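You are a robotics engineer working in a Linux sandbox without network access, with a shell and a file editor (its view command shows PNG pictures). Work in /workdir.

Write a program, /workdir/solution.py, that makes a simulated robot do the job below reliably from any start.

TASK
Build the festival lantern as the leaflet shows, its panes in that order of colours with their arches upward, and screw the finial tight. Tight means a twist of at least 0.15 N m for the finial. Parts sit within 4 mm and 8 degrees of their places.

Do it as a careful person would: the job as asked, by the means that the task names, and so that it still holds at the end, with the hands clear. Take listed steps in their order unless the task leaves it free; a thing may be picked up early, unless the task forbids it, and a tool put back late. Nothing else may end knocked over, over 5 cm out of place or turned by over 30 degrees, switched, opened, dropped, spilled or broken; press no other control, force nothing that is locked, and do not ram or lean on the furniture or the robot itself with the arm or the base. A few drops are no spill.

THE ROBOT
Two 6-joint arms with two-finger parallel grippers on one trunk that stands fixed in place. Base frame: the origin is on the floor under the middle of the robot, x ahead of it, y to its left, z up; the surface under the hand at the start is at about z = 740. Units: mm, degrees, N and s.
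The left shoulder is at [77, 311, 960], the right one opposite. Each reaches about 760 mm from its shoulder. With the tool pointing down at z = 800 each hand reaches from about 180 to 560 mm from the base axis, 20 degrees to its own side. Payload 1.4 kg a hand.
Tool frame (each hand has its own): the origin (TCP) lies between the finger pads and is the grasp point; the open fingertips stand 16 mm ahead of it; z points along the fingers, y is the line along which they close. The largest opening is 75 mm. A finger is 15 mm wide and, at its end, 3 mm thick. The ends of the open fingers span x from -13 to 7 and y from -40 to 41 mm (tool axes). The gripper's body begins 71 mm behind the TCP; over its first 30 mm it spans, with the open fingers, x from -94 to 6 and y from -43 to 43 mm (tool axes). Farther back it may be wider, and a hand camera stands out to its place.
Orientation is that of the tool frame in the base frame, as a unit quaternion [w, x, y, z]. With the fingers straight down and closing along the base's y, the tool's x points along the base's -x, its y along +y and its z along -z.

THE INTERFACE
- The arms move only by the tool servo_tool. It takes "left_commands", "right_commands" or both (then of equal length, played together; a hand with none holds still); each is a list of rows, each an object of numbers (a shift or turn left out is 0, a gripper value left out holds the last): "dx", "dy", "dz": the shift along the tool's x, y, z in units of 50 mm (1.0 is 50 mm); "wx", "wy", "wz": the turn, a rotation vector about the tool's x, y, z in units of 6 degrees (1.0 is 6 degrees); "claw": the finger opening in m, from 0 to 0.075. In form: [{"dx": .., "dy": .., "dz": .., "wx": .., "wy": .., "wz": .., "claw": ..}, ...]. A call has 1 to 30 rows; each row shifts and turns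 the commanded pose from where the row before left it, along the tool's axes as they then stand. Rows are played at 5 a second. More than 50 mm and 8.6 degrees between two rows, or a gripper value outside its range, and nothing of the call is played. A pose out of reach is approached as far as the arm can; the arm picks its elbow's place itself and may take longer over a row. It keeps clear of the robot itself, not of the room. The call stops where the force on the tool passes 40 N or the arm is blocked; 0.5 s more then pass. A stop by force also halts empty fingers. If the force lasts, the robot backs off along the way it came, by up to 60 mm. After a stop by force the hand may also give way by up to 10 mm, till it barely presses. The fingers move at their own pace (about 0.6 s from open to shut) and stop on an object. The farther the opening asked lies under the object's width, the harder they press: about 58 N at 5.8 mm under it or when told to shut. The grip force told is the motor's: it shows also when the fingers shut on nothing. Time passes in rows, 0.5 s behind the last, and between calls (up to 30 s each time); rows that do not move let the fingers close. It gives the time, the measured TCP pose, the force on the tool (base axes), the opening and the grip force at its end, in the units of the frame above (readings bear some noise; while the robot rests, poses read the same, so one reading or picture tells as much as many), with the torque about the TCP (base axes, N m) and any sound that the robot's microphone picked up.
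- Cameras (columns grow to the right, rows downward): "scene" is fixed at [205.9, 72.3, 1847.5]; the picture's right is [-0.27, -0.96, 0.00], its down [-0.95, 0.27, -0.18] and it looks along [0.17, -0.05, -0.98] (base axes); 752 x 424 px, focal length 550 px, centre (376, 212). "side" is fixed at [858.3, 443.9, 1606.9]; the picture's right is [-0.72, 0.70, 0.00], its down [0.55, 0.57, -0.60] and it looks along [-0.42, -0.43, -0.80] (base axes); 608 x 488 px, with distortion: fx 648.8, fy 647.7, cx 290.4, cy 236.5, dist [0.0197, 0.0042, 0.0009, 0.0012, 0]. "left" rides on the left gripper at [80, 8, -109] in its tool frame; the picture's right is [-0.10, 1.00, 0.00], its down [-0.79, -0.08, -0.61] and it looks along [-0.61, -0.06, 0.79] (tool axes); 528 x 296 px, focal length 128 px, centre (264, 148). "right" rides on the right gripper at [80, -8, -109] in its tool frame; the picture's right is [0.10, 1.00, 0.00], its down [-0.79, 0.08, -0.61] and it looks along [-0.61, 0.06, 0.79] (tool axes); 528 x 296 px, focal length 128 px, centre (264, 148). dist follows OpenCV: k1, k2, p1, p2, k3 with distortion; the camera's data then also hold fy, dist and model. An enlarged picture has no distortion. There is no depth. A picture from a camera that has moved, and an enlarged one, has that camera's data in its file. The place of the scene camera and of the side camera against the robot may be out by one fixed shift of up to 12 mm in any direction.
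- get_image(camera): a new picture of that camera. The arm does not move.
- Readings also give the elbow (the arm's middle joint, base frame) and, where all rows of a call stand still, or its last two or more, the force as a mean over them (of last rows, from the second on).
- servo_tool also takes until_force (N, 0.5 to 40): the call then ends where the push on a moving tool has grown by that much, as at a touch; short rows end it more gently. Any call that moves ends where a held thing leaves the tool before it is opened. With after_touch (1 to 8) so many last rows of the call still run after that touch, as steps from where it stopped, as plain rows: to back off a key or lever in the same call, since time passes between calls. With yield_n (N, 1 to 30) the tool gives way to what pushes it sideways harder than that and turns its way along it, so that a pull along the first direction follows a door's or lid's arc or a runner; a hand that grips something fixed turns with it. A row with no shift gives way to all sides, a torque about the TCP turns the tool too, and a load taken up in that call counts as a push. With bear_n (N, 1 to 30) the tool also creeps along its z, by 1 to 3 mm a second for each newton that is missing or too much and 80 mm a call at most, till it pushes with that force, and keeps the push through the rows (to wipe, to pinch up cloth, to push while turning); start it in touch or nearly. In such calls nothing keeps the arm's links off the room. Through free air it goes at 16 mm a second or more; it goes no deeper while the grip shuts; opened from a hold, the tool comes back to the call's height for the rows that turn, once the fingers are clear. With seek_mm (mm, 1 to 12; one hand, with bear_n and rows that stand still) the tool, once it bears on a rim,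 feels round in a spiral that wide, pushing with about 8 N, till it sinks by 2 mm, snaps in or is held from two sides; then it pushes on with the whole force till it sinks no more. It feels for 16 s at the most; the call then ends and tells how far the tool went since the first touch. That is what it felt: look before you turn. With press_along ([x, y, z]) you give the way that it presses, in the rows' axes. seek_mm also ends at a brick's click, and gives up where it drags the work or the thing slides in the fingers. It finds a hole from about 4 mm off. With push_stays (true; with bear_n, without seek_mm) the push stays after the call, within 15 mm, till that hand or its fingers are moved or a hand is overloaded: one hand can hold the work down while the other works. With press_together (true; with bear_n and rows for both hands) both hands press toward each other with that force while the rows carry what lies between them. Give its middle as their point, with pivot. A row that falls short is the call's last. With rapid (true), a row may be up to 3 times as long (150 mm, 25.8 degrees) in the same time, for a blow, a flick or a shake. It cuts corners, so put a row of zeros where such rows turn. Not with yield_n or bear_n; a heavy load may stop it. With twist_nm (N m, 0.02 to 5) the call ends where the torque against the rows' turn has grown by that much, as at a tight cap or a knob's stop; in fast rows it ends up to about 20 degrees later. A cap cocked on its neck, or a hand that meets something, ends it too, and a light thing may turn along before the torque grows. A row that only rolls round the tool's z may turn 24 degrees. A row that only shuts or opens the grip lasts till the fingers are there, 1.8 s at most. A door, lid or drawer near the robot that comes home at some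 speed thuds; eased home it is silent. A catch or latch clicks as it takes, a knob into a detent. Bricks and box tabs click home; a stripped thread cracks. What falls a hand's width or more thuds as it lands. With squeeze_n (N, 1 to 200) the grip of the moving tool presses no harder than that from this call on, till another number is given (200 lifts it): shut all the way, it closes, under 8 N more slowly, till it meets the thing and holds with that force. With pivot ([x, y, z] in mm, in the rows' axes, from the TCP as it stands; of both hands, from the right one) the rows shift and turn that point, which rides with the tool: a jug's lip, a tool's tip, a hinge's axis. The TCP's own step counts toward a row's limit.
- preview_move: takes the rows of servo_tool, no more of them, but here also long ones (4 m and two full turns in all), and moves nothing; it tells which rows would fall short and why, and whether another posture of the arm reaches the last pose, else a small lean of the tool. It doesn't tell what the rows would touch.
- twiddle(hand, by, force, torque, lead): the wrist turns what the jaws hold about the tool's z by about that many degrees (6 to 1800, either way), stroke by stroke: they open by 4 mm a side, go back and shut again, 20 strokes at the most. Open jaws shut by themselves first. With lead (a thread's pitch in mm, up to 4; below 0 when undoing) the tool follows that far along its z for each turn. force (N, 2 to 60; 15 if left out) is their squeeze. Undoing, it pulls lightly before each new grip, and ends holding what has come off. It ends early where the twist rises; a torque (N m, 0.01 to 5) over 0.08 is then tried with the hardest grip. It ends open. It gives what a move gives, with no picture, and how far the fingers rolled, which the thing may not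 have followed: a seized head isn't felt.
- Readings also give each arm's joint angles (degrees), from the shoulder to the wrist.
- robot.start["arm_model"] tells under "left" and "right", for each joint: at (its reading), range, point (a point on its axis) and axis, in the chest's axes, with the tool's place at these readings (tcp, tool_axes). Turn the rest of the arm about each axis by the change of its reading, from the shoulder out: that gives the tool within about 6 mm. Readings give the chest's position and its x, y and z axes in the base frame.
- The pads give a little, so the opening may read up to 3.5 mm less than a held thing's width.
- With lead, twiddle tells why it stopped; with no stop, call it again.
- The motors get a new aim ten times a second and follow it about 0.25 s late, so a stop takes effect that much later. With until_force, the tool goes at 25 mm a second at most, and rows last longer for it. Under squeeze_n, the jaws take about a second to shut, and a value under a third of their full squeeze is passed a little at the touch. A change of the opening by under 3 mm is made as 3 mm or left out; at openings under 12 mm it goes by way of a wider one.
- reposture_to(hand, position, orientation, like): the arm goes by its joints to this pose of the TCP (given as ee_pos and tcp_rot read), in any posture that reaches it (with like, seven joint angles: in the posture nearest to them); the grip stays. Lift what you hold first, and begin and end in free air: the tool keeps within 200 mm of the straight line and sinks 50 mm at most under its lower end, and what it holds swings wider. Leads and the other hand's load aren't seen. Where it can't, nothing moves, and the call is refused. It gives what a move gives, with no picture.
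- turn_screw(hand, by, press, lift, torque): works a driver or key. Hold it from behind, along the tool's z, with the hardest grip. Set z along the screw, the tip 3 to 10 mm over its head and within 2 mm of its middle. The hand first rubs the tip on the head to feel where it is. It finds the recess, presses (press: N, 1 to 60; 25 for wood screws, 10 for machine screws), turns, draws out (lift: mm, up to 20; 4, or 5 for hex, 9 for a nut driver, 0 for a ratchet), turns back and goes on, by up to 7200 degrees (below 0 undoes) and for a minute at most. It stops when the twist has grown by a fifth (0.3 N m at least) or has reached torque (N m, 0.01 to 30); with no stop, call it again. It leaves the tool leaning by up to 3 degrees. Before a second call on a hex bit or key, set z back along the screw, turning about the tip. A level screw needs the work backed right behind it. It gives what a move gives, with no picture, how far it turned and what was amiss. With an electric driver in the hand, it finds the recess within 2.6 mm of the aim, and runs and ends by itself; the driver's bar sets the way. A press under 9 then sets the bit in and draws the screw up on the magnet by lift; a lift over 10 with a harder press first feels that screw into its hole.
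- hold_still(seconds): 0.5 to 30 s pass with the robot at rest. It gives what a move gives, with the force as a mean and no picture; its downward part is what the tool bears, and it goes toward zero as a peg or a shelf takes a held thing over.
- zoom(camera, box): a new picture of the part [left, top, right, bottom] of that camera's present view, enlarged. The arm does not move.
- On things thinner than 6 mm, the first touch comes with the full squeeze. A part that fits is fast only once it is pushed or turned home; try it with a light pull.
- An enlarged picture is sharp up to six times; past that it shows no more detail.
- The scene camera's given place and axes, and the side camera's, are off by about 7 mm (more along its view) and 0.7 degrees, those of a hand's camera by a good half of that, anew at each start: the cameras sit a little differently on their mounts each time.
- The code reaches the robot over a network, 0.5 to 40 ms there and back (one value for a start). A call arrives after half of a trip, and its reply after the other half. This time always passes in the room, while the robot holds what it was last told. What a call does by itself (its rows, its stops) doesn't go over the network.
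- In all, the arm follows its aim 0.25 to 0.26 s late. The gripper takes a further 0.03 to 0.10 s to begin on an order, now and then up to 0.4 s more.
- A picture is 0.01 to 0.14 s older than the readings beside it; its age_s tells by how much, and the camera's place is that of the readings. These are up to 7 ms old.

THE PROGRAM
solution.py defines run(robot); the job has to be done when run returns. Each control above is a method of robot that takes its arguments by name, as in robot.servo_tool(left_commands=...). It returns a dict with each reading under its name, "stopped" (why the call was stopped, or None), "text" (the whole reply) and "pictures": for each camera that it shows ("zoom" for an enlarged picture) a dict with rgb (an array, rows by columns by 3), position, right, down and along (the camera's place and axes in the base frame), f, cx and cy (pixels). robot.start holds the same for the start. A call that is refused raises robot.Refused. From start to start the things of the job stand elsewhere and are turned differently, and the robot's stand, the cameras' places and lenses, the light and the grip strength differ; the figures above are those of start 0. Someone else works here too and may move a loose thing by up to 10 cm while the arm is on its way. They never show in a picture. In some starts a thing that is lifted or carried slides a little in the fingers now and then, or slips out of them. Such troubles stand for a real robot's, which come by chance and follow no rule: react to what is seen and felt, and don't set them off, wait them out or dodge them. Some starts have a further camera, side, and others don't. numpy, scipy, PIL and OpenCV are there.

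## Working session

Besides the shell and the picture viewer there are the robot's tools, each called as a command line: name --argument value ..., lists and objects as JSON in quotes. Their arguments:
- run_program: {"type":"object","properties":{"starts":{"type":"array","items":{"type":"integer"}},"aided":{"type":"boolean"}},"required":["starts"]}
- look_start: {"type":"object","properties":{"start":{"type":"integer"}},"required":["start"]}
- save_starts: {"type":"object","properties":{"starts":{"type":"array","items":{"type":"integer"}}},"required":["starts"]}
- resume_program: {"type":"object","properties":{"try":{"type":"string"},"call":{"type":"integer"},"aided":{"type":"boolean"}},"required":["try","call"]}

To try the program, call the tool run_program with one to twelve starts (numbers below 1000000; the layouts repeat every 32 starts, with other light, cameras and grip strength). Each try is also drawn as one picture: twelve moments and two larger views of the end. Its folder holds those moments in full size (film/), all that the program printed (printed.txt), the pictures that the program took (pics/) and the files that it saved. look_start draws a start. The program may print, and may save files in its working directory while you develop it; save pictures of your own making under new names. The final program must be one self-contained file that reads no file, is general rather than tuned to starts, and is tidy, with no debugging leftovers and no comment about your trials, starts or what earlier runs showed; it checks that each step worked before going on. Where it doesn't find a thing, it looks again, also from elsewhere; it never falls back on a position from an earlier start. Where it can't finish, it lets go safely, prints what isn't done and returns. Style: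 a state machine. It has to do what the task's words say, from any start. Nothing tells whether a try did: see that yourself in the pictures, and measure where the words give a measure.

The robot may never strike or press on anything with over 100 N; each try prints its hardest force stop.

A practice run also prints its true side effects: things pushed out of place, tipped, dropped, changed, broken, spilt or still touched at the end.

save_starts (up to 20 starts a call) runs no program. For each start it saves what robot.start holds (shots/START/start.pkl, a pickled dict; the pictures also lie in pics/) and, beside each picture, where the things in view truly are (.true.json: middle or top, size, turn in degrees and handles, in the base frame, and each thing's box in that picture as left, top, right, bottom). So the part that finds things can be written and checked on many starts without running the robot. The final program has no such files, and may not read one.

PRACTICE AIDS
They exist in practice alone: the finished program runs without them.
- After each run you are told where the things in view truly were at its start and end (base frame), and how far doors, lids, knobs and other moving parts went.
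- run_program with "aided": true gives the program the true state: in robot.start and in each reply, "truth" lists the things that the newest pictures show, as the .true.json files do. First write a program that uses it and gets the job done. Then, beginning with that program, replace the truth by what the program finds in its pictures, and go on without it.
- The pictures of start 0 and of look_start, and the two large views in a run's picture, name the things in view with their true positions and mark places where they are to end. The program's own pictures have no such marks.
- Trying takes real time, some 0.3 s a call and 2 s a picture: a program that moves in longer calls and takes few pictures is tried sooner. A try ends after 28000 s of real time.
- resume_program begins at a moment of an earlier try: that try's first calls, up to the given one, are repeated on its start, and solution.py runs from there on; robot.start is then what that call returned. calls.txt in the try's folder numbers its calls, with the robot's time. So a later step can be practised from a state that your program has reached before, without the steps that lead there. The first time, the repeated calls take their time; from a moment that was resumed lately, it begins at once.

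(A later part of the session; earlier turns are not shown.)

```bash
cd /workdir && cat src/g_find.py
```

```text
# ---------------------------------------------------------------------------- finding things

UPRIGHT, UPSIDE_DOWN, LYING = np.eye(3), turn([180, 0, 0]), turn([0, 90, 0])
RESTS = {   # the ways each part can lie on even ground
    'holder': [UPRIGHT, UPSIDE_DOWN, LYING], 'candle': [UPRIGHT, LYING], 'pillar': [LYING], 'ring': [UPRIGHT, UPSIDE_DOWN],
    'dome': [UPRIGHT, turn([0, 140, 0])], 'bead': [UPRIGHT, LYING, UPSIDE_DOWN], 'finial': [UPRIGHT, LYING, turn([0, 121, 0])],
    **{colour: [LYING] for colour in PANE_COLOURS},
}
DIRECTIONS = np.array([polar(math.sqrt(1 - z * z), 137.508 * k, z) for k, z in enumerate(np.linspace(-0.993, 0.993, 140))])
RANDOM = np.random.default_rng(0)


class Part(Body):
    """A loose part. Its origin is in the middle of its underside."""

    def __init__(self, name, T=None, steady=False):
        super().__init__(name, SOLIDS[name], T)
        self.steady = steady    # in a stand or in the lantern, so that it can serve as a landmark
        self.known = steady     # seen from near by since it last came to rest
        self.perched = False    # not lying as it would on even ground
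        self.middle = self.solids[0].middle
        self.skin = np.concatenate([solid.skin(3.0) for solid in self.solids])
        self.radius = np.linalg.norm(self.skin - self.middle, axis=1).max()
        self.corners = self.skin[np.unique((self.skin @ DIRECTIONS.T).argmax(0))]
        self.half_width = self.skin[:, 1].max()
        self.blur = 0.35 / self.half_width

    @property
    def centre(self):
        return carry(self.world, self.middle)

    @property
    def berth(self):
        """What a hand keeps clear of: its skin, but more round a pillar in the lantern, which jumps out at a touch."""
        return self.skin + 1.5 * unit(self.skin * [1, 1, 0]) * (self.name == 'pillar' and self.parent is not None)

    def doubt(self, shift, tilt, spin=None, about=None):
        """A covariance of its pose, for shifts along the world's axes and turns about its middle or another point."""
        frame = pose(self.middle if about is None else about, self.world[:3, :3].T)
        return scatter(frame, np.r_[np.broadcast_to(shift, 3), tilt, tilt, tilt if spin is None else spin])

    def doubt_in_hand(self, slide):
        """A covariance of its pose between two finger pads, where it can slide up or down and pivot."""
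        play = 0.2 * slide
        return self.doubt((0, 0, slide), 0) + scatter(inverse(self.T) @ PADS, [play, 0.2, play, 0.3, 1.6 * slide, 0.3])

    def height_over_ground(self, T):
        points = carry(T, self.skin)
        return float((points[:, 2] - ground(points)).min())

    def slide_from(self, T):
        """How far its ends lie from where they would at another pose."""
        ends = [np.zeros(3), 2 * self.middle]
        return float(np.linalg.norm(carry(self.T, ends) - carry(T, ends), axis=1).max())

    def alike(self, A, B):
        """Whether it lies about the same way at two poses."""
        across = abs(A[:3, 0] @ B[:3, 0]) if self.name in PANE_COLOURS else 1.0
        return norm(carry(A - B, self.middle)) < 7 and min(A[:3, 2] @ B[:3, 2], across) > 0.94

    @staticmethod
    def pinched(T, nominal):
        """The pose nearest to T that flat pads allow a part which they could hold at a nominal pose; in the tool's frame."""
        nominal = inverse(PADS) @ nominal
        return PADS @ from_step(to_step(inverse(PADS) @ T @ inverse(nominal)) * [1, 0, 1, 0, 1, 0]) @ nominal

    def level(self, within):
        """Sets it exactly as it would rest if it lies nearly so on even ground, and tells whether it does."""
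        axis, points = self.T[:3, 2], carry(self.T, self.skin)
        if np.ptp(ground(points[points[:, 2] < points[:, 2].min() + 0.4 * self.radius])) > 0:
            return False
        for rest in sorted(RESTS[self.name], key=lambda rest: abs(math.acos(rest[2, 2]) - math.acos(np.clip(axis[2], -1, 1)))):
            goal = np.r_[unit(axis[:2]) * norm(rest[:2, 2]), rest[2, 2]]
            rotation = swing_onto(axis, goal) @ self.T[:3, :3]
            if self.name in PANE_COLOURS:
                rotation = swing_onto(rotation[:, 1], rotation[:, 1] * [1, 1, 0]) @ rotation
            if norm(turn_vector(rotation @ self.T[:3, :3].T)) < within:
                self.T = pose(self.centre - rotation @ self.middle, rotation)
                return True
        return False

    def guises(self):
        """Its pose, and for the bead and the ring also the one with its two ends changed over; the more upright first."""
        poses = [self.T] + [self.T @ pose(2 * self.middle, UPSIDE_DOWN)] * (self.name in ('bead', 'ring'))
        return [T for T in poses if T[2, 2] > max(each[2, 2] for each in poses) - 1]

    def land(self, eye):
        """Shifts it along the line of sight till it rests on the ground, for pictures tell little of distance."""
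        sight = unit(self.centre - eye)
        self.T = shifted(self.T, sight * np.clip(self.height_over_ground(self.T) / max(-sight[2], 0.5), -8, 8))

    def resting(self, place, rotation):
        """Its pose on the ground with its middle over this place, leaning on the mat's edge where it would."""
        beyond = np.r_[MAT_LOW - place[:2], place[:2] - MAT_HIGH]
        axis = [(0, -1, 0), (1, 0, 0), (0, 1, 0), (-1, 0, 0)][beyond.argmax()]
        poses = []
        for lean in (0, 5, 9, 14, 19, 25) if -3 < beyond.max() < self.radius else (0,):
            leaning = turn(np.multiply(axis, lean)) @ rotation
            T = pose(np.r_[place[:2], 0] - leaning @ self.middle, leaning)
            poses.append(shifted(T, -self.height_over_ground(T) * UP))
        return min(poses, key=lambda T: carry(T, self.middle)[2])


def ground(points):
    """The height of the table, the mat or the lantern's base under each point."""
    flat = np.asarray(points)[..., :2]
    on_base = (np.abs(flat @ np.array([polar(1, angle)[:2] for angle in (0, 60, 120)]).T) < 76).all(-1)
    return np.where(on_base, FLOOR_Z, np.where(((flat > MAT_LOW) & (flat < MAT_HIGH)).all(-1), 0.0, TABLE_Z))


def find_board(view, height):
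    """The board's pose in the frame of the view's camera, from the outline of its blue mat at about this height."""
    cell = 6.0
    x, y = np.mgrid[0:1000:cell, -900:900:cell]
    pixels = view.project(np.stack([x, y, np.full_like(x, height)], -1))
    blue = np.tanh(likelihood(view.colour(pixels), MATERIAL['mat']) - 1.0) * view.inside(pixels)
    best = (-np.inf, None)
    for yaw in range(-30, 31, 2):
        around = np.mgrid[-50:51, -90:91].transpose(1, 2, 0) * cell @ turn([0, 0, yaw])[:2, :2]
        beyond = np.maximum(MAT_LOW - around, around - MAT_HIGH).max(-1)
        shape = np.where(beyond < 0, 1.0, -1.0) * (np.abs(beyond) < 40)
        score = cv2.filter2D(blue.astype(np.float32), -1, shape.astype(np.float32), borderType=cv2.BORDER_CONSTANT)
        i = np.unravel_index(score.argmax(), score.shape)
        best = max(best, (score[i], spun(yaw, (x[i], y[i], height))), key=lambda pair: pair[0])
    return best[1]


def find_leaflet(view):
    """The leaflet's pose, from its pale lower outline against the table."""
    outline = np.concatenate([np.linspace(a, b, 30) for a, b in (LEAFLET[:2], LEAFLET[[1, 2]], LEAFLET[[0, 3]])])
    outline = outline[outline[:, 2] < 200]
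    inward = 7 * np.where(outline[:, 2:] == 0, unit(LEAFLET[3] - LEAFLET[0]), -np.sign(outline * [0, 1, 0]))
    places = np.mgrid[130:280:5, -150:151:6, TABLE_Z:TABLE_Z + 1].reshape(3, -1).T
    best = (-np.inf, None)
    for yaw in range(-22, 23, 2):
        pixels = [view.project(places[:, None] + carry(spun(yaw), outline + side * inward)) for side in (1, -1)]
        inner, outer = (np.tanh((view.colour(each) @ [-1, 1, 0] + 0.44) / 0.08) for each in pixels)
        score = ((inner - outer) * view.inside(pixels[0]) * view.inside(pixels[1])).sum(1)
        best = max(best, (score.max(), spun(yaw, places[score.argmax()])), key=lambda pair: pair[0])
    return best[1]


def window(view, centre, radius, cells):
    """A square grid of pixels over what lies within a radius of a point, and the size in mm of one of its cells there."""
    far = max(carry(inverse(view.camera.world), centre)[2], radius)
    middle = view.project(centre)
    half = radius * view.f / far * math.hypot(1, norm(middle - view.centre) / view.f)
    steps = np.linspace(-half, half, cells)
    return middle + np.stack(np.meshgrid(steps, steps), -1), 2 * half / (cells - 1) * far / view.f


def evidence(views, part, others, cells=72):
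    """How much of a part's area in the views (in mm²) looks like it rather than like what lies behind; and that area."""
    good = area = 0.0
    for view in views:
        pixels, cell = window(view, part.centre, 1.12 * part.radius, cells)
        pixels = pixels[view.inside(pixels)]
        depth, material, _ = view.cast([part], pixels)
        pixels, material, depth = (each[np.isfinite(depth)] for each in (pixels, material, depth))
        behind_depth, behind, _ = view.cast(others, pixels)
        shows = (depth < behind_depth) & (material != behind)
        if shows.any():
            good += float(vote(view.colour(pixels[shows][None])[0], material[shows], behind[shows]).sum()) * cell ** 2
            area += int(shows.sum()) * cell ** 2
    return good, area


def borne_out(part, match, views, others):
    """Whether the views show a part where a match has put it: by its edges, or by fewer of them and its colours."""
    if match.shows(part):
        return True
    good, area = evidence(views, part, others)
    return match.support(part)[1] > 0.2 and good > 0.6 * max(area, 50.0)


def belied(part, view, others):
    """Whether a view shows the background where it ought to show a part."""
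    sight = part.centre - view.camera.world[:3, 3]
    if part.name in PANE_COLOURS and abs(unit(sight) @ part.world[:3, 0]) < 0.4:    # glare takes its colour away
        return False
    good, area = evidence([view], part, others, 40)
    return area > max(700.0, 120 * (norm(sight) / view.f) ** 2) and good < -0.3 * area


def likely_places(view, part, others):
    """Places on the table where a view has the part's colours and the other models do not explain them."""
    cell = 3.0
    x, y = np.mgrid[-240:340:cell, -700:480:cell]
    points = np.stack([x, y, ground(np.stack([x, y], -1)) + 8.0], -1)
    pixels = view.project(points)
    shows = view.inside(pixels)
    if not shows.any():
        return []
    behind, colour = view.cast(others, pixels[shows])[1], view.colour(pixels)[shows]
    materials = {int(material) for solid in part.solids for material in solid.material} - {MATERIAL['finger'], MATERIAL['bore']}
    gain = np.zeros(x.shape, np.float32)
    gain[shows] = np.max([vote(colour, material, behind) for material in materials], 0) * (behind != MATERIAL['other'])
    spot, around = (cv2.GaussianBlur(np.maximum(gain, 0), (0, 0), size * part.radius / cell) for size in (0.45, 1.3))
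    gain = spot - around
    places = []
    while len(places) < 4 and gain.max() > 0.03:
        i = np.unravel_index(gain.argmax(), gain.shape)
        places.append((float(gain[i]), view, points[i]))
        gain[np.hypot(x - x[i], y - y[i]) < 1.3 * part.radius] = 0
    return places


@functools.cache
def aspects(name):
    """For each of the DIRECTIONS: points that show on a part from there, their materials, and the area that they cover."""
    part, found = Part(name), []
    square = 2 * (np.outer(np.arange(2500) + 0.5, [0.7548777, 0.5698403]) % 1) - 1
    for direction in DIRECTIONS:
        eye = part.middle + 600 * direction
        rays = unit(part.middle + part.radius * square @ swing_onto(UP, direction)[:, :2].T - eye)
        depth, material, _ = cast([part], eye, rays)
        hits = np.flatnonzero(np.isfinite(depth))
        i = np.resize(hits, 96)
        found.append((eye + depth[i, None] * rays[i], material[i], 4 * part.radius ** 2 * len(hits) / len(rays)))
    return [np.array(each) for each in zip(*found)]


class Clues:
    """How far the colours round a place in a view speak for each material of a part, rather than for the other things."""

    CELLS = 120

    def __init__(self, view, part, others, place, reach):
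        self.view, self.part, self.eye = view, part, view.camera.world[:3, 3]
        self.far = norm(place - self.eye)
        pixels, _ = window(view, place, reach, self.CELLS)
        self.corner, self.cell = pixels[0, 0], pixels[0, 1, 0] - pixels[0, 0, 0]
        self.depth, behind = (each.reshape(self.CELLS, -1) for each in view.cast(others, pixels.reshape(-1, 2))[:2])
        colour, shows = view.colour(pixels), view.inside(pixels)
        shows[[0, -1]] = shows[:, [0, -1]] = False
        self.votes = np.zeros((len(MATERIAL), self.CELLS, self.CELLS))
        for material in np.unique(aspects(part.name)[1]):
            self.votes[material] = cv2.GaussianBlur(vote(colour, material, behind), (0, 0), 0.6) * shows

    def score(self, poses):
        """For each of many poses, the area (in mm²) that speaks for it less the area that speaks against it."""
        points, materials, areas = aspects(self.part.name)
        eyes = np.einsum('nji,nj->ni', poses[:, :3, :3], self.eye - poses[:, :3, 3]) - self.part.middle
        k = (eyes @ DIRECTIONS.T).argmax(1)
        points = carry_each(poses, points[k])
        column, row = np.clip(np.rint((self.view.project(points) - self.corner) / self.cell), 0, self.CELLS - 1).astype(int).T
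        shows = np.linalg.norm(points - self.eye, axis=2) < self.depth[row.T, column.T] + 2
        return (self.votes[materials[k], row.T, column.T] * shows).mean(1) * areas[k] * self.far ** 2 / (eyes ** 2).sum(1)


def varied(poses, doubt, count):
    """So many poses at random round each of these, with this covariance."""
    steps = RANDOM.multivariate_normal(np.zeros(6), doubt, len(poses) * count)
    return np.repeat(poses, count, 0) @ poses_of(steps[:, :3], turns_of(steps[:, 3:]))


def heights(part, poses):
    """How high a part is over the ground at each of many poses."""
    corners = carry_each(poses, part.corners)
    return (corners[..., 2] - ground(corners)).min(1)


def climb(clues, part, poses, doubt):
    """Varies the most promising of many poses till they suit the clues. Gives the best few that differ, with their scores."""
    def scores(poses):
        height = heights(part, poses) * (part.parent is None)
        afloat = np.maximum(height, 0) * (len(clues) > 1)
        poses[:, 2, 3] += afloat - height
        return sum(each.score(poses) for each in clues) / len(clues) * (1 - np.minimum(afloat, 12) / 120)

    flip = pose(2 * part.middle, UPSIDE_DOWN) if part.parent is None else np.eye(4)
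    score = scores(poses)
    for k, share in enumerate(np.geomspace(1, 0.1, 14)):
        best = np.argsort(-score)[:64]
        poses = poses[best]
        if k == 6:
            poses[40:] = poses[:24] @ flip
        tries = varied(poses, share ** 2 * doubt, 12)
        tries[::12] = poses
        score = scores(tries).reshape(-1, 12)
        poses, score = tries[12 * np.arange(len(poses)) + score.argmax(1)], score.max(1)
    found = []
    for i in np.argsort(-score)[:40]:
        if score[i] > 0.7 * score.max() > 0 and not any(part.alike(poses[i], T) for _, T in found):
            found.append((float(score[i]), poses[i]))
    return found[:5]


def likely_poses(views, part, others, place, spread, guesses=()):
    """The poses, with their scores, in which a part may rest within spread of a place."""
    count, rests = 1500, RESTS[part.name]
    rotations = np.r_[turns_of(RANDOM.uniform(0, 360, (count, 1)) * UP) @ np.resize(rests, (count, 3, 3)),
                      Rotation.from_quat(RANDOM.normal(size=(count, 4))).as_matrix()]
    poses = poses_of(place + RANDOM.normal(0, spread / 2, (2 * count, 3)) - rotations @ part.middle, rotations)
    poses[:, 2, 3] -= heights(part, poses)
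    doubt = scatter(pose(part.middle), [1.5 + part.radius / 18] * 3 + [10] * 3)
    if len(guesses):
        poses = np.r_[poses, guesses, varied(np.array(guesses), doubt, 200)]
    clues = [Clues(view, part, others, place, part.radius + 1.3 * spread) for view in views]
    return climb(clues, part, poses, doubt)


def settle(views, part, others, loose=()):
    """Matches a resting part to views, freely and then as on even ground. Keeps the better; gives how well it is borne out."""
    def match(shift, tilt, searches):
        if len(views) == 1:
            part.land(views[0].camera.world[:3, 3])
        free = {part: part.doubt(shift, tilt, 8), **{view.camera: [0.5, 0.5, 0.5, 0.1, 0.1, 0.1] for view in loose}}
        return Match(views, others + [part], free, searches, [part] + others[:4] * bool(loose), 3.0)

    def score(match):
        (good, area), edges = evidence(views, part, others, 110), match.support(part, 2.0)[1]
        least = max(0.35 * area, min(0.25 * part.radius, 0.6 * part.half_width) * part.radius)
        unusual = part.name == 'holder' and part.T[2, 2] < 0.8
        return good * math.sqrt(edges) * (good > least and edges > 0.35) * (0.8 if unusual else 1.0)

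    match((3, 3, 2), 6, [10, 7])
    best = (score(match((2, 2, 1.5), 5, [5, 4])), part.T, True)
    if part.level(45 if len(views) == 1 else 8) and (len(views) == 1 or abs(part.height_over_ground(part.T)) < 4):
        match((2, 2, 0.5), 0.2, [7, 5])
        best = max(best, (1.12 * score(match((1, 1, 0.3), 0.2, [4])), part.T, False), key=lambda each: each[0])
    return best


def keep_best(part, candidates, others):
    """Gives a part the best of some poses, each with the views that suggest it. Tells whether any is borne out."""
    best = (0.0, part.T, part.perched)
    for views, part.T in candidates:
        best = max(best, settle(views, part, others, views[1:]), key=lambda each: each[0])
    _, part.T, part.perched = best
    part.T = part.guises()[0]
    return best[0] > 0


def find_near(views, part, others, guesses=()):
    """Works out how a part rests near where it is thought to be, from views of that place. Tells whether it is there."""
    poses = likely_poses(views, part, others, part.centre, 22, [part.T, *guesses])
    return keep_best(part, [(views, T) for T in [part.T] + [T for _, T in poses]], others)


def find_part(views, part, others, ruled_out=()):
    """Searches views of the table for a part, except at some places. Sets its pose and tells whether it was found."""
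    places, poses = list(ruled_out), []
    for _, _, place in sorted((each for view in views for each in likely_places(view, part, others)), key=lambda each: -each[0]):
        if len(places) < 6 + len(ruled_out) and all(norm((place - other)[:2]) > 0.6 * part.radius for other in places):
            places.append(place)
            view = min(views, key=lambda view: np.abs(view.project(place) / view.size - 0.5).max())
            poses += [(score, [view], T) for score, T in likely_poses([view], part, others, place, 0.3 * part.radius + 4)[:3]]
    return keep_best(part, [each[1:] for each in sorted(poses, key=lambda each: -each[0])[:8]], others)


def find_in_hand(views, part, others, before):
    """Works out how a part has slid in the fingers since it had a pose there. Tells whether the views bear that out."""
    hand, guesses = part.parent.world, [part.T]
    poses = varied(np.array([hand @ before]), part.doubt_in_hand(9), 1500)
    clues = [Clues(view, part, others, part.centre, part.radius + 25) for view in views]
    guesses += [part.pinched(inverse(hand) @ T, before) for _, T in climb(clues, part, poses, part.doubt_in_hand(3))]
    best = (0.0, guesses[0])
    for T in guesses:
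        part.T = T
        count, edges = Match(views, others + [part], {part: part.doubt_in_hand(3)}, [11, 7, 4], [part]).support(within=2.0)
        good, area = evidence(views, part, others)
        if good > 0.35 * area and edges > 0.4 and count > 10:
            best = max(best, (good * edges * (1.15 if T is guesses[0] else 1), part.T), key=lambda pair: pair[0])
    part.T = best[1]
    return best[0] > 0
```

```bash
cd /workdir && cat src/j_plan.py
```

```text
# ---------------------------------------------------------------------------- planning

DOWN = np.diag([-1.0, 1.0, -1.0])   # fingers down, the camera toward the robot


@dataclasses.dataclass(frozen=True, eq=False)
class Grip:
    """A way to hold a part."""
    T: np.ndarray           # the tool's pose in the part's frame
    width: float
    cost: float
    squeeze: float = 30.0
    spare: float = 16.0     # how much wider than the part the fingers open to take it
    edgewise: bool = False  # whether it takes a pane by the top of its side edges
    scrape: bool = False    # whether the fingertips have to touch the ground


def pinch(point, tilt, pad, spin=0):
    """The tool's pose that puts a place (x, z) of the pads on a point. A positive tilt lowers the camera's side."""
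    rotation = turn([0, 0, spin]) @ DOWN @ turn([0, -tilt, 0])
    return pose(point - rotation @ [pad[0], 0, pad[1]], rotation)


@functools.cache
def grips_for(name):
    def fan(point, reach, width, tilts=range(-140, 141, 10), spin=0, cost=0.0, **more):
        point = point * UP if np.isscalar(point) else np.array(point)
        return [Grip(pinch(point, tilt, (0.8, reach), spin), width, cost + min(abs(tilt) / 45, 2) ** 2, **more)
                for tilt in tilts]

    if name in PANE_COLOURS:
        faces = [grip for aside, tilts in ((0, range(-30, 31, 10)), (8, range(25, 46, 5)), (14, range(40, 56, 5)))
                 for grip in fan((0, aside, 79), 12, 4, tilts, 90, aside / 8, spare=14.0)]
        edges = [Grip(pinch((0, 0, 86 - EDGE_HOLD), tilt, (5.7 if tilt > 0 else -4.0, 16)), 47, 3 + abs(tilt) / 45,
                      squeeze=15.0, spare=12.0, edgewise=True) for tilt in (-45, -35, 25, 35, 45, 55)]
        flat = [Grip(pinch((1.3 * side, 0, height), side * tilt, (6.7 if side * (tilt - 90) > 0 else -5.0, 16)), 47,
                     8 + abs(tilt - 90) / 20 + abs(height - 70) / 15, squeeze=25.0, spare=12.0, scrape=True)
                for side in (1, -1) for tilt in (45, 56, 62, 70, 80, 90, 105, 120, 135) for height in (70, 45, 20)]
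        sides = [grip for height, tilts in ((76, range(-135, 136, 15)), (45, (-120, -90, -60, 60, 90, 120)), (15, (-120, -90, 90, 120)))
                 for grip in fan(height, 10, 47, tilts, cost=(76 - height) / 15, squeeze=25.0, spare=12.0)]
        return faces + edges + sides + flat
    return {
        'holder': fan(11, 12, 46, spare=18.0),
        'candle': fan(22, 10, 38, spare=18.0),
        'pillar': fan(74, 6, 14.4) + [grip for height, width, cost in ((76, 14.4, 3), (56, 14.4, 4), (34, 14.4, 6), (20, 14.4, 10),
                                                                       (97, 7.8, 16), (5, 9, 18))
                                      for grip in fan(height, 13.5, width, range(-140, 141, 14), cost=cost)],
        'ring': [grip for spin in (90, 270) for grip in fan((58.4, 0, 7.5), 13.5, 25.2, range(-45, 46, 5), spin, squeeze=45.0)],
        'dome': fan(63, 12, 17.6, range(-60, 61, 5), squeeze=45.0),
        'bead': fan(8.5, 12.5, 25.2, range(-140, 141, 5)),
        'finial': fan(9, 12.5, 25.5, range(-140, 141, 5), squeeze=40.0),
    }[name]


EDGE_HOLD = 4.5     # how much of a pane's side edges the fingertips take
LEANING = pose(9 * UP, turn([0, -10, 0]))   # how a pane that is held so is let go in its slot, clear of the pillars


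@functools.cache
def likenesses(name):
    """The turns about its own axis that leave a part looking the same."""
    return np.array([spun(angle) for angle in range(0, 360, 180 if name in PANE_COLOURS else 60 if name == 'ring' else 10)])


class Spot(Body):
    """Where a part rests or is to rest.

    mouth is how far it goes into what takes it, and play how far it can lie off the middle there.
    Each way lists shifts by which it can come and go. swivels tells that closing fingers can turn it to suit them.
    """

    def __init__(self, T, mouth=0.0, play=0.3, parent=None, ways=None, swivels=False):
        super().__init__('spot', (), T, parent)
        self.mouth, self.play, self.slot, self.swivels = mouth, play, ways is not None, swivels
        self.ways = ways or [[(mouth + 3) * UP, (mouth + 20) * UP]]

    def manners(self, grip):
        """The manners to take or leave a part here in a grip: (its offset while held, the fingers' opening, a cost)."""
        if grip.width > 40 and self.slot and self.parent:
            return [(LEANING, grip.width + 3, 36)] if grip.edgewise else []
        manners = [(np.eye(4), grip.width + grip.spare, 0)] + [(np.eye(4), grip.width + 8, 8)] * (not self.mouth)
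        pad = pose(carry(grip.T, PADS[:3, 3]), self.world[:3, :3].T)
        for skew in (-46, -23, 23, 46) if self.swivels else ():
            span = (grip.width + 22 * abs(math.sin(math.radians(skew)))) / math.cos(math.radians(skew))
            manners.append((pad @ spun(skew) @ inverse(pad), span + 10, 6 + abs(skew) / 4))
        return manners

    def nearest(self, part):
        """The pose in which a part sits here that is nearest to the one it has."""
        return min(self.world @ likenesses(part.name), key=lambda T: apart(T, part.world)[1])

    def holds(self, part):
        """Whether a part sits here."""
        return (self.mouth > 0 and norm(part.world[:3, 3] - self.world[:3, 3]) < 3.5 + self.play
                and angle_between(part.world[:3, 2], self.world[:3, 2]) < 4)


@dataclasses.dataclass(frozen=True, eq=False)
class Stance:
    """How a hand holds a part at a spot."""
    arm: Arm
    grip: Grip
    spot: Spot
    offset: np.ndarray      # the part's pose in the spot's frame
    opening: float          # how wide the fingers open there
    way: list               # the shifts by which it comes and goes
    back: np.ndarray        # the shift by which the open hand comes and goes
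    cost: float

    @property
    def seat(self):
        return self.spot.world @ self.offset

    @property
    def tool(self):
        return self.seat @ self.grip.T

    @property
    def short(self):
        """How far the part is left to drop."""
        return self.offset[2, 3] * self.spot.slot


def free_stands(room, part):
    """The stands that would take a part."""
    stands = PILLAR_STANDS if part.name == 'pillar' else PANE_STANDS if part.name in PANE_COLOURS else []
    others = np.concatenate([carry(other.world, other.skin) for other in room.parts if other is not part])
    return [Spot(T, 12) for T in stands if np.linalg.norm(others - T[:3, 3] - 12 * UP, axis=1).min() > 6 + part.half_width]


class Planner:
    """Finds hands, grips and stances for one part, among the other things as they stand."""

    def __init__(self, room, arms, part, lenient=False):
        """A lenient planner uses up the reserve that a strict one leaves for how things truly turn out."""
        self.room, self.arms, self.part = room, arms, part
        self.least_margin, self.least_room = (1.5, -0.7) if lenient else (3.5, 0.5)
        self.obstacles = room.obstacles(part)

    def reachable(self, arm, grip, spot):
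        """The stances that the ground and the joints allow, with the cost of their postures; the cheapest first."""
        found = []
        for (offset, opening, extra), way in itertools.product(spot.manners(grip), spot.ways):
            offsets = offset @ likenesses(self.part.name)
            corners = carry_each(spot.world @ offsets @ grip.T, hand_corners(opening))
            offsets = offsets[(corners[..., 2] - ground(corners)).min(1) > self.least_room - 0.2]
            if not len(offsets):
                continue
            tools = spot.world @ offsets @ grip.T
            way, backs = [shift - offset[2, 3] * spot.slot * UP for shift in way], 32 * unit(UP - tools[:, :3, 2])
            poses = np.repeat(tools[None], len(way) + 2, 0)
            poses[1, :, :3, 3] += backs
            poses[2:, :, :3, 3] += np.array(way)[:, None]
            joints = arm.joints_for(poses)
            margin = arm.margin(joints).min(0)
            cost = extra + 30 / np.maximum(margin, 1) + ((joints[0, :, 4] - 90) / 45) ** 2 + (joints[0, :, 5] / 90) ** 2
            for T in self.room.mishaps:
                cost += 7 * ((np.abs(tools[:, :3, 3] - T[:3, 3]).max(1) < 45) & ((tools[:, :3, :3] * T[:3, :3]).sum((1, 2)) > 2.93))
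            found += [(Stance(arm, grip, spot, offsets[i], opening, way, backs[i], cost[i]), joints[:, i])
                      for i in np.flatnonzero(margin > self.least_margin)]
        return sorted(found, key=lambda each: each[0].cost)

    def crowding(self, stance, joints):
        """The cost of how near to other things a stance brings the hand."""
        shut, wide = round(stance.grip.width), round(stance.opening)
        checks = [(joints[0], wide), (joints[0], shut), (joints[1], wide)] + [(posture, shut) for posture in joints[2:]]
        least = Room.FAR
        for posture, gap in checks:
            below, around = self.room.clearance(stance.arm, posture, [Bulk.of_hand(gap)], self.obstacles)
            least = min(least, around)
            if min(below + 0.2, least) < self.least_room:
                return np.inf
        return 60 / (least + 1.5) - 60 / (Room.FAR + 1.5)

    def stance(self, arm, grip, spot, limit=np.inf):
        """The cheapest stance of a hand with a grip at a spot; None if there is none under the limit."""
        best = None
        for stance, joints in self.reachable(arm, grip, spot)[:14]:
            if stance.cost >= limit:
                break
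            cost = stance.cost + self.crowding(stance, joints)
            if cost < limit:
                best, limit = dataclasses.replace(stance, cost=cost), cost
        return best

    def holds(self, spot):
        """The best stance at a spot for each hand and grip that has one."""
        stances = [self.stance(arm, grip, spot) for arm in self.arms for grip in grips_for(self.part.name)]
        return sorted(filter(None, stances), key=lambda stance: stance.cost + stance.grip.cost)

    def takes(self, spot):
        """The holds in which the part can be taken from a spot."""
        return [hold for hold in self.holds(spot) if not (hold.grip.scrape and spot.mouth)]

    def link(self, holds, spot, limit=np.inf):
        """The cheapest way to have the part at a spot in one of these holds, as (cost, hold, stance at the spot)."""
        best = (limit, None, None)
        for hold in holds:
            cost = hold.cost + hold.grip.cost
            other = self.stance(hold.arm, hold.grip, spot, best[0] - cost)
            if other:
                best = (cost + other.cost, hold, other)
        return best

    def unhandiness(self, places):
        """How far places on the table are from where both hands work best."""
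        return np.abs(places[..., 1]) / 6 + np.abs(places[..., :2] @ self.arms[0].board[0, :2] + self.arms[0].board[0, 3] - 390)

    def rests(self, as_it_lies=False):
        """Free spots where the part can be set down, the handiest first: level, or else tilted as it lies now."""
        part, stands = self.part, free_stands(self.room, self.part)
        obstacles, places = KDTree(self.obstacles[:, :2]), np.mgrid[-170:110:20, -560:400:20].reshape(2, -1).T
        around = places[:, None] + part.radius * np.array([(-1, -1), (-1, 1), (1, -1), (1, 1)])
        free, chosen = obstacles.query(places)[0] - part.radius, []
        even = (np.ptp(ground(around), axis=1) == 0) & (free > 12 - 0.5 * part.radius)
        for place in places[even][np.argsort((self.unhandiness(places) - 2 * np.minimum(free, 60))[even])]:
            if len(chosen) < 6 and all(norm(place - other) > 60 for other in chosen):
                chosen.append(place)
        rotations = [] if stands else [UPRIGHT]
        if part.world[2, 2] < 0.5 and part.name not in ('ring', 'dome'):
            on_edge = part.name in PANE_COLOURS and abs(part.world[2, 0]) < 0.85
            sides = [LYING, LYING @ turn([0, 0, 90])] if on_edge else [LYING]
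            rotations += [turn([0, 0, angle]) @ side for side in sides for angle in range(0, 360, 30)]
        if as_it_lies:
            stands, rotations = [], [turn([0, 0, angle]) @ part.world[:3, :3] for angle in range(0, 360, 30)]
        poses = [part.resting(place, rotation) for place in chosen for rotation in rotations]
        return stands + [Spot(T) for T in poses if obstacles.query(carry(T, part.skin[::3])[:, :2])[0].min() > 12]

    def transfer(self, takes, goal, direct=True):
        """The next move that brings the part to its goal, at once or by way of a rest: (cost, take, put)."""
        best = self.link(takes, goal) if direct else (np.inf, None, None)
        source = self.part.world
        puts = self.holds(goal) if takes and best[0] > DETOUR else []
        for rest in self.rests() if puts else []:
            if apart(rest.T, source)[0] > 25 or angle_between(rest.T[:3, 2], source[:3, 2]) > 15:
                more, onward, _ = self.link(puts, rest, best[0] - DETOUR / 2 - takes[0].cost)
                cost, take, put = self.link(takes, rest, best[0] - DETOUR / 2 - more) if onward else (0, None, None)
                if take and cost + more + DETOUR / 2 < best[0]:
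                    best = (cost + more + DETOUR / 2, take, put)
        return best

    def next_move(self, takes, goal, direct=True):
        """As transfer; where that finds no way, a move toward a stand, or at least to a handier rest."""
        best = self.transfer(takes, goal, direct)
        if takes and not best[1] and self.part.world[2, 2] < 0.9:
            for stand in free_stands(self.room, self.part)[:3]:
                cost, take, put = self.transfer(takes, stand)
                best = min(best, (cost + 2 * DETOUR, take, put), key=lambda move: move[0])
        for as_it_lies in (False, True):
            for rest in self.rests(as_it_lies) if takes and not best[1] else []:
                cost, take, put = self.link(takes, rest, best[0] - 4 * DETOUR)
                if take and apart(rest.T, self.part.world)[0] > 40:
                    best = (cost + 4 * DETOUR, take, put)
        return best

    def nudges(self):
        """Pushes that shut fingers can give the resting part: (arm, the tool's pose at the start, its shift, the outcome)."""
        part, obstacles, bulks = self.part, KDTree(self.obstacles), [Bulk.of_hand(0)]
        skin = carry(part.world, part.skin)
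        leeway = min(3.0, obstacles.query(skin[::3])[0].min()) - 1
        for arm in self.arms * 1200:
            along = polar(1, heading(part.world[:3, 2]) + 90 * RANDOM.integers(4) + RANDOM.uniform(-25, 25))
            aside = (skin - part.centre) @ np.cross(UP, along)
            band = skin[np.abs(aside - 0.75 * RANDOM.choice(aside)) < 4]
            contact, length = band[(band @ along).argmin()], RANDOM.uniform(20, 75)
            tips = contact + np.outer(np.linspace(-14, length - 6, 5), along)
            tips[:, 2] = ground(tips).max() + 0.5
            azimuth = heading(contact - carry(arm.foot, arm.linkage.root)) + RANDOM.uniform(-60, 60)
            rotation = turn([0, 0, azimuth]) @ DOWN @ turn([0, -RANDOM.uniform(0, 60), 0]) @ turn([0, 0, RANDOM.normal(0, 45)])
            lowest = (hand_corners(0)[:4] @ rotation[2]).min()
            tools = poses_of(tips - (rotation @ [0.8, 0, 16]) * [1, 1, 0] - lowest * UP, rotation)
            joints = arm.joints_for(np.r_[[shifted(tools[0], 32 * unit(UP - rotation[:, 2]))], tools])
            if arm.margin(joints).min() < 4 or contact[2] < tips[0, 2] - 1:
                continue
            poses = pushed(part, contact, length * along)
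            if heights(part, poses).min() < -1.5 or obstacles.query(carry_each(poses, part.skin[::3]))[0].min() < leeway:
                continue
            around = [np.r_[self.obstacles, skin]] * 2 + [self.obstacles] * 4
            rooms = (self.room.clearance(arm, posture, bulks, points) for posture, points in zip(joints, around))
            if all(below > 0 and beside > 2 for below, beside in rooms):
                yield arm, tools[0], tips[-1] - tips[0], part.resting(carry(poses[-1], part.middle), poses[-1, :3, :3])

    def best_nudge(self):
        """The push after which the part is easiest to take, or None."""
        def merit(nudge):
            spot, place = Spot(nudge[-1]), carry(nudge[-1], self.part.middle)
            off_mat = np.maximum(np.r_[MAT_LOW - place[:2], place[:2] - MAT_HIGH] + 30, 0).max()
            free = np.linalg.norm(self.obstacles[:, :2] - place[:2], axis=1).min()
            return 40 * math.sqrt(len(self.holds(spot))) + min(free, 80) - self.unhandiness(place) / 3 - 2 * off_mat

        return max(itertools.islice(self.nudges(), 30), key=merit, default=None)


def pushed(part, contact, shift):
    """The poses through which a resting part slides when a point of it is pushed by a level shift."""
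    poses, spread_of_weight = [part.world], 0.55 * part.radius
    for k in range(8):
        centre = carry(poses[-1], part.middle)
        lever = np.cross(UP, contact + shift * k / 8 - centre) / spread_of_weight
        step = np.linalg.solve(np.eye(3) + np.outer(lever, lever), shift / 8)
        poses.append(spun(math.degrees(lever @ step / spread_of_weight), centre + step) @ pose(-centre) @ poses[-1])
    return np.array(poses[1:])


DETOUR = 32.0       # from this cost on, a rest on the way is considered
ELBOW_ROOM = 140.0  # how far the two arms keep apart, from middle to middle
STROKE_OPENING = 42 # how wide the fingers are when they swing back round the finial


def hand_corners(opening):
    """The corners of a hand that meet the ground first, in the tool's frame."""
    corners = (6.7, opening / 2 + 2.7, 16), (-5, opening / 2 + 2.7, 16), (-98, opening / 2 + 27, -50), (108, 25, -102), (108, 25, -140)
    return np.array([(x, side * y, z) for x, y, z in corners for side in (1, -1)])


def raised(arm, joints, height):
    """The joint angles that put the hand so much higher, leaning outward no more than its reach asks; or None."""
    T = shifted(arm.pose_at(joints), height * UP)
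    axis = unit(np.cross(T[:3, 3] - carry(arm.foot, arm.linkage.root), UP))
    options = arm.joints_for(np.array([pose(T[:3, 3], turn(axis * lean) @ T[:3, :3]) for lean in range(0, 70, 2)]))
    enough = np.flatnonzero(arm.margin(options) >= min(5.0, arm.margin(joints)))
    return options[enough[0]] if len(enough) else None


def divided(arm, a, b, pace):
    """Joint angles from a to b, so close that the hand moves no more than pace from one to the next."""
    poses = [arm.pose_at(joints) for joints in np.linspace(a, b, 7)]
    fastest = max(max(far, 4.2 * angle) for far, angle in map(apart, poses, poses[1:]))
    return list(np.linspace(a, b, math.ceil(6 * fastest / pace + 1e-6) + 1)[1:])


def route(room, arm, goal, gap):
    """A free way for an arm to these joint angles: up, across and down, as a list of joint angles for each row."""
    bulks = [Bulk.of_hand(round(gap))] + ([Bulk.of_load(arm.load)] if arm.load else [])
    obstacles = room.obstacles()

    def clearance(joints):
        return min(room.clearance(arm, joints, bulks, obstacles))

    def ladder(foot):
        rungs = [(foot, clearance(foot))]
        for height in range(20, 260, 20):
            rung = raised(arm, foot, height)
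            if rung is None or np.abs(rung - rungs[-1][0]).max() > 30 or clearance(rung) < min(rungs[0][1] - 1.5, 1.0):
                break
            rungs.append((rung, clearance(rung)))
        return rungs

    up, down = ladder(arm.joints), ladder(goal)
    for need in (15, 8, 3):
        for i, j in sorted(itertools.product(range(len(up)), range(len(down))), key=sum):
            if min(up[i][1], down[j][1]) < need:
                continue
            across = divided(arm, up[i][0], down[j][0], 10.0)
            if all(clearance(across[k]) >= need for k in np.argsort(np.arange(len(across)) * 0.618 % 1)):
                legs = [(a[0], b[0], min(a[1], b[1])) for rungs in (up[:i + 1], down[j::-1]) for a, b in zip(rungs, rungs[1:])]
                way = [divided(arm, a, b, np.clip(1.5 * room_left, 7, 22)) for a, b, room_left in legs]
                way.insert(i, [up[i][0]] + divided(arm, up[i][0], down[j][0], 1.5 * need + 5) + [down[j][0]])
                return sum(way, [])
    raise Setback(f'no free way for the {arm.side} arm')


def lookout(room, arm, worker):
    """Joint angles from which an arm's camera sees the lantern, clear of the arm that works there; or None."""
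    home = heading(carry(arm.foot, arm.linkage.root))
    bulks, obstacles = [Bulk.of_hand(75)], room.obstacles()
    for far, aside, tilt in itertools.product((320, 370, 430), (15, 0, 30, 45, 60), (25, 15, 35)):
        azimuth = home - aside * arm.outward
        rotation = turn([0, 0, azimuth + 180]) @ DOWN @ turn([0, -tilt, 0])
        joints = arm.joints_for(pose(polar(far, azimuth, 260) - rotation @ arm.eye.body.T[:3, 3], rotation))
        if (arm.margin(joints) > 5 and arm.distance([joints], worker) > ELBOW_ROOM + 30
                and min(room.clearance(arm, joints, bulks, obstacles)) > 20):
            return joints
    return None


def viewpoints(room, arm, part):
    """Joint angles for up to two looks at a resting part, from sides that differ."""
    target, scene = part.centre, room.scene(part)
    marks = target + np.array([polar(0.6 * part.radius, angle) for angle in range(0, 360, 45)] + [np.zeros(3)])
    home = heading(carry(arm.foot, arm.linkage.root) - target)
    options = []
    for aside, (rise, tilt), far in itertools.product(range(-75, 76, 25), ((70, 5), (55, 15), (55, 30), (42, 30), (42, 45)),
                                                      (0, 60, 140)):
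        direction = polar(math.cos(math.radians(rise)), home + aside, math.sin(math.radians(rise)))
        eye = target + (160 + part.radius + far) * direction
        rotation = turn([0, 0, home + aside + 180]) @ DOWN @ turn([0, -tilt, 0])
        joints = arm.joints_for(pose(eye - rotation @ arm.eye.body.T[:3, 3], rotation))
        if arm.margin(joints) > 6:
            clear = cast(scene, eye, unit(marks - eye))[0] > np.linalg.norm(marks - eye, axis=1) - 22
            options.append((clear.mean() - far / 400 - abs(abs(aside) - 35) / 300 - abs(rise - 50) / 300 + 0.15 * RANDOM.random(), direction, joints))
    bulks, obstacles, chosen = [Bulk.of_hand(75)], room.obstacles(), []
    for _, direction, joints in sorted(options, key=lambda option: -option[0]):
        if (len(chosen) < 2 and all(angle_between(direction, other) > 28 for other, _ in chosen)
                and min(room.clearance(arm, joints, bulks, obstacles)) > 20):
            chosen.append((direction, joints))
    return [joints for _, joints in chosen]


def swing_range(room, arm, centre, hold, push):
    """How far a hand can swing to either side about the upright through a point, where it has this hold and push."""
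    bulks, obstacles, ends = [Bulk.of_hand(STROKE_OPENING)], room.obstacles(), []
    for sense in (-1, 1):
        ends.append(0)
        for angle in range(0, 67, 6):
            joints = arm.joints_for(spun(sense * angle, centre) @ hold)
            if (arm.margin(joints) < 6 or arm.margin(joints + arm.lead(joints, push)) < 4
                    or min(room.clearance(arm, joints, bulks, obstacles)) < 2):
                break
            ends[-1] = sense * angle
    return ends


def best_strokes(room, arms, centre, push):
    """The hand and the hold that can turn the finial farthest in one stroke, and the two ends of that stroke."""
    options = []
    for arm, tilt in itertools.product(arms, (50, 45, 55, 40, 60, 65)):
        outward = heading(centre - carry(arm.foot, arm.linkage.root))
        hold = spun(outward) @ pinch(10 * UP, tilt, (0.8, 12.5))
        low, high = swing_range(room, arm, centre, hold, push)
        options.append((min(high - low, 120) - abs(tilt - 50) - 3 * arms.index(arm), arm, hold, low, high))
    return max(options, key=lambda option: option[0])[1:]
```

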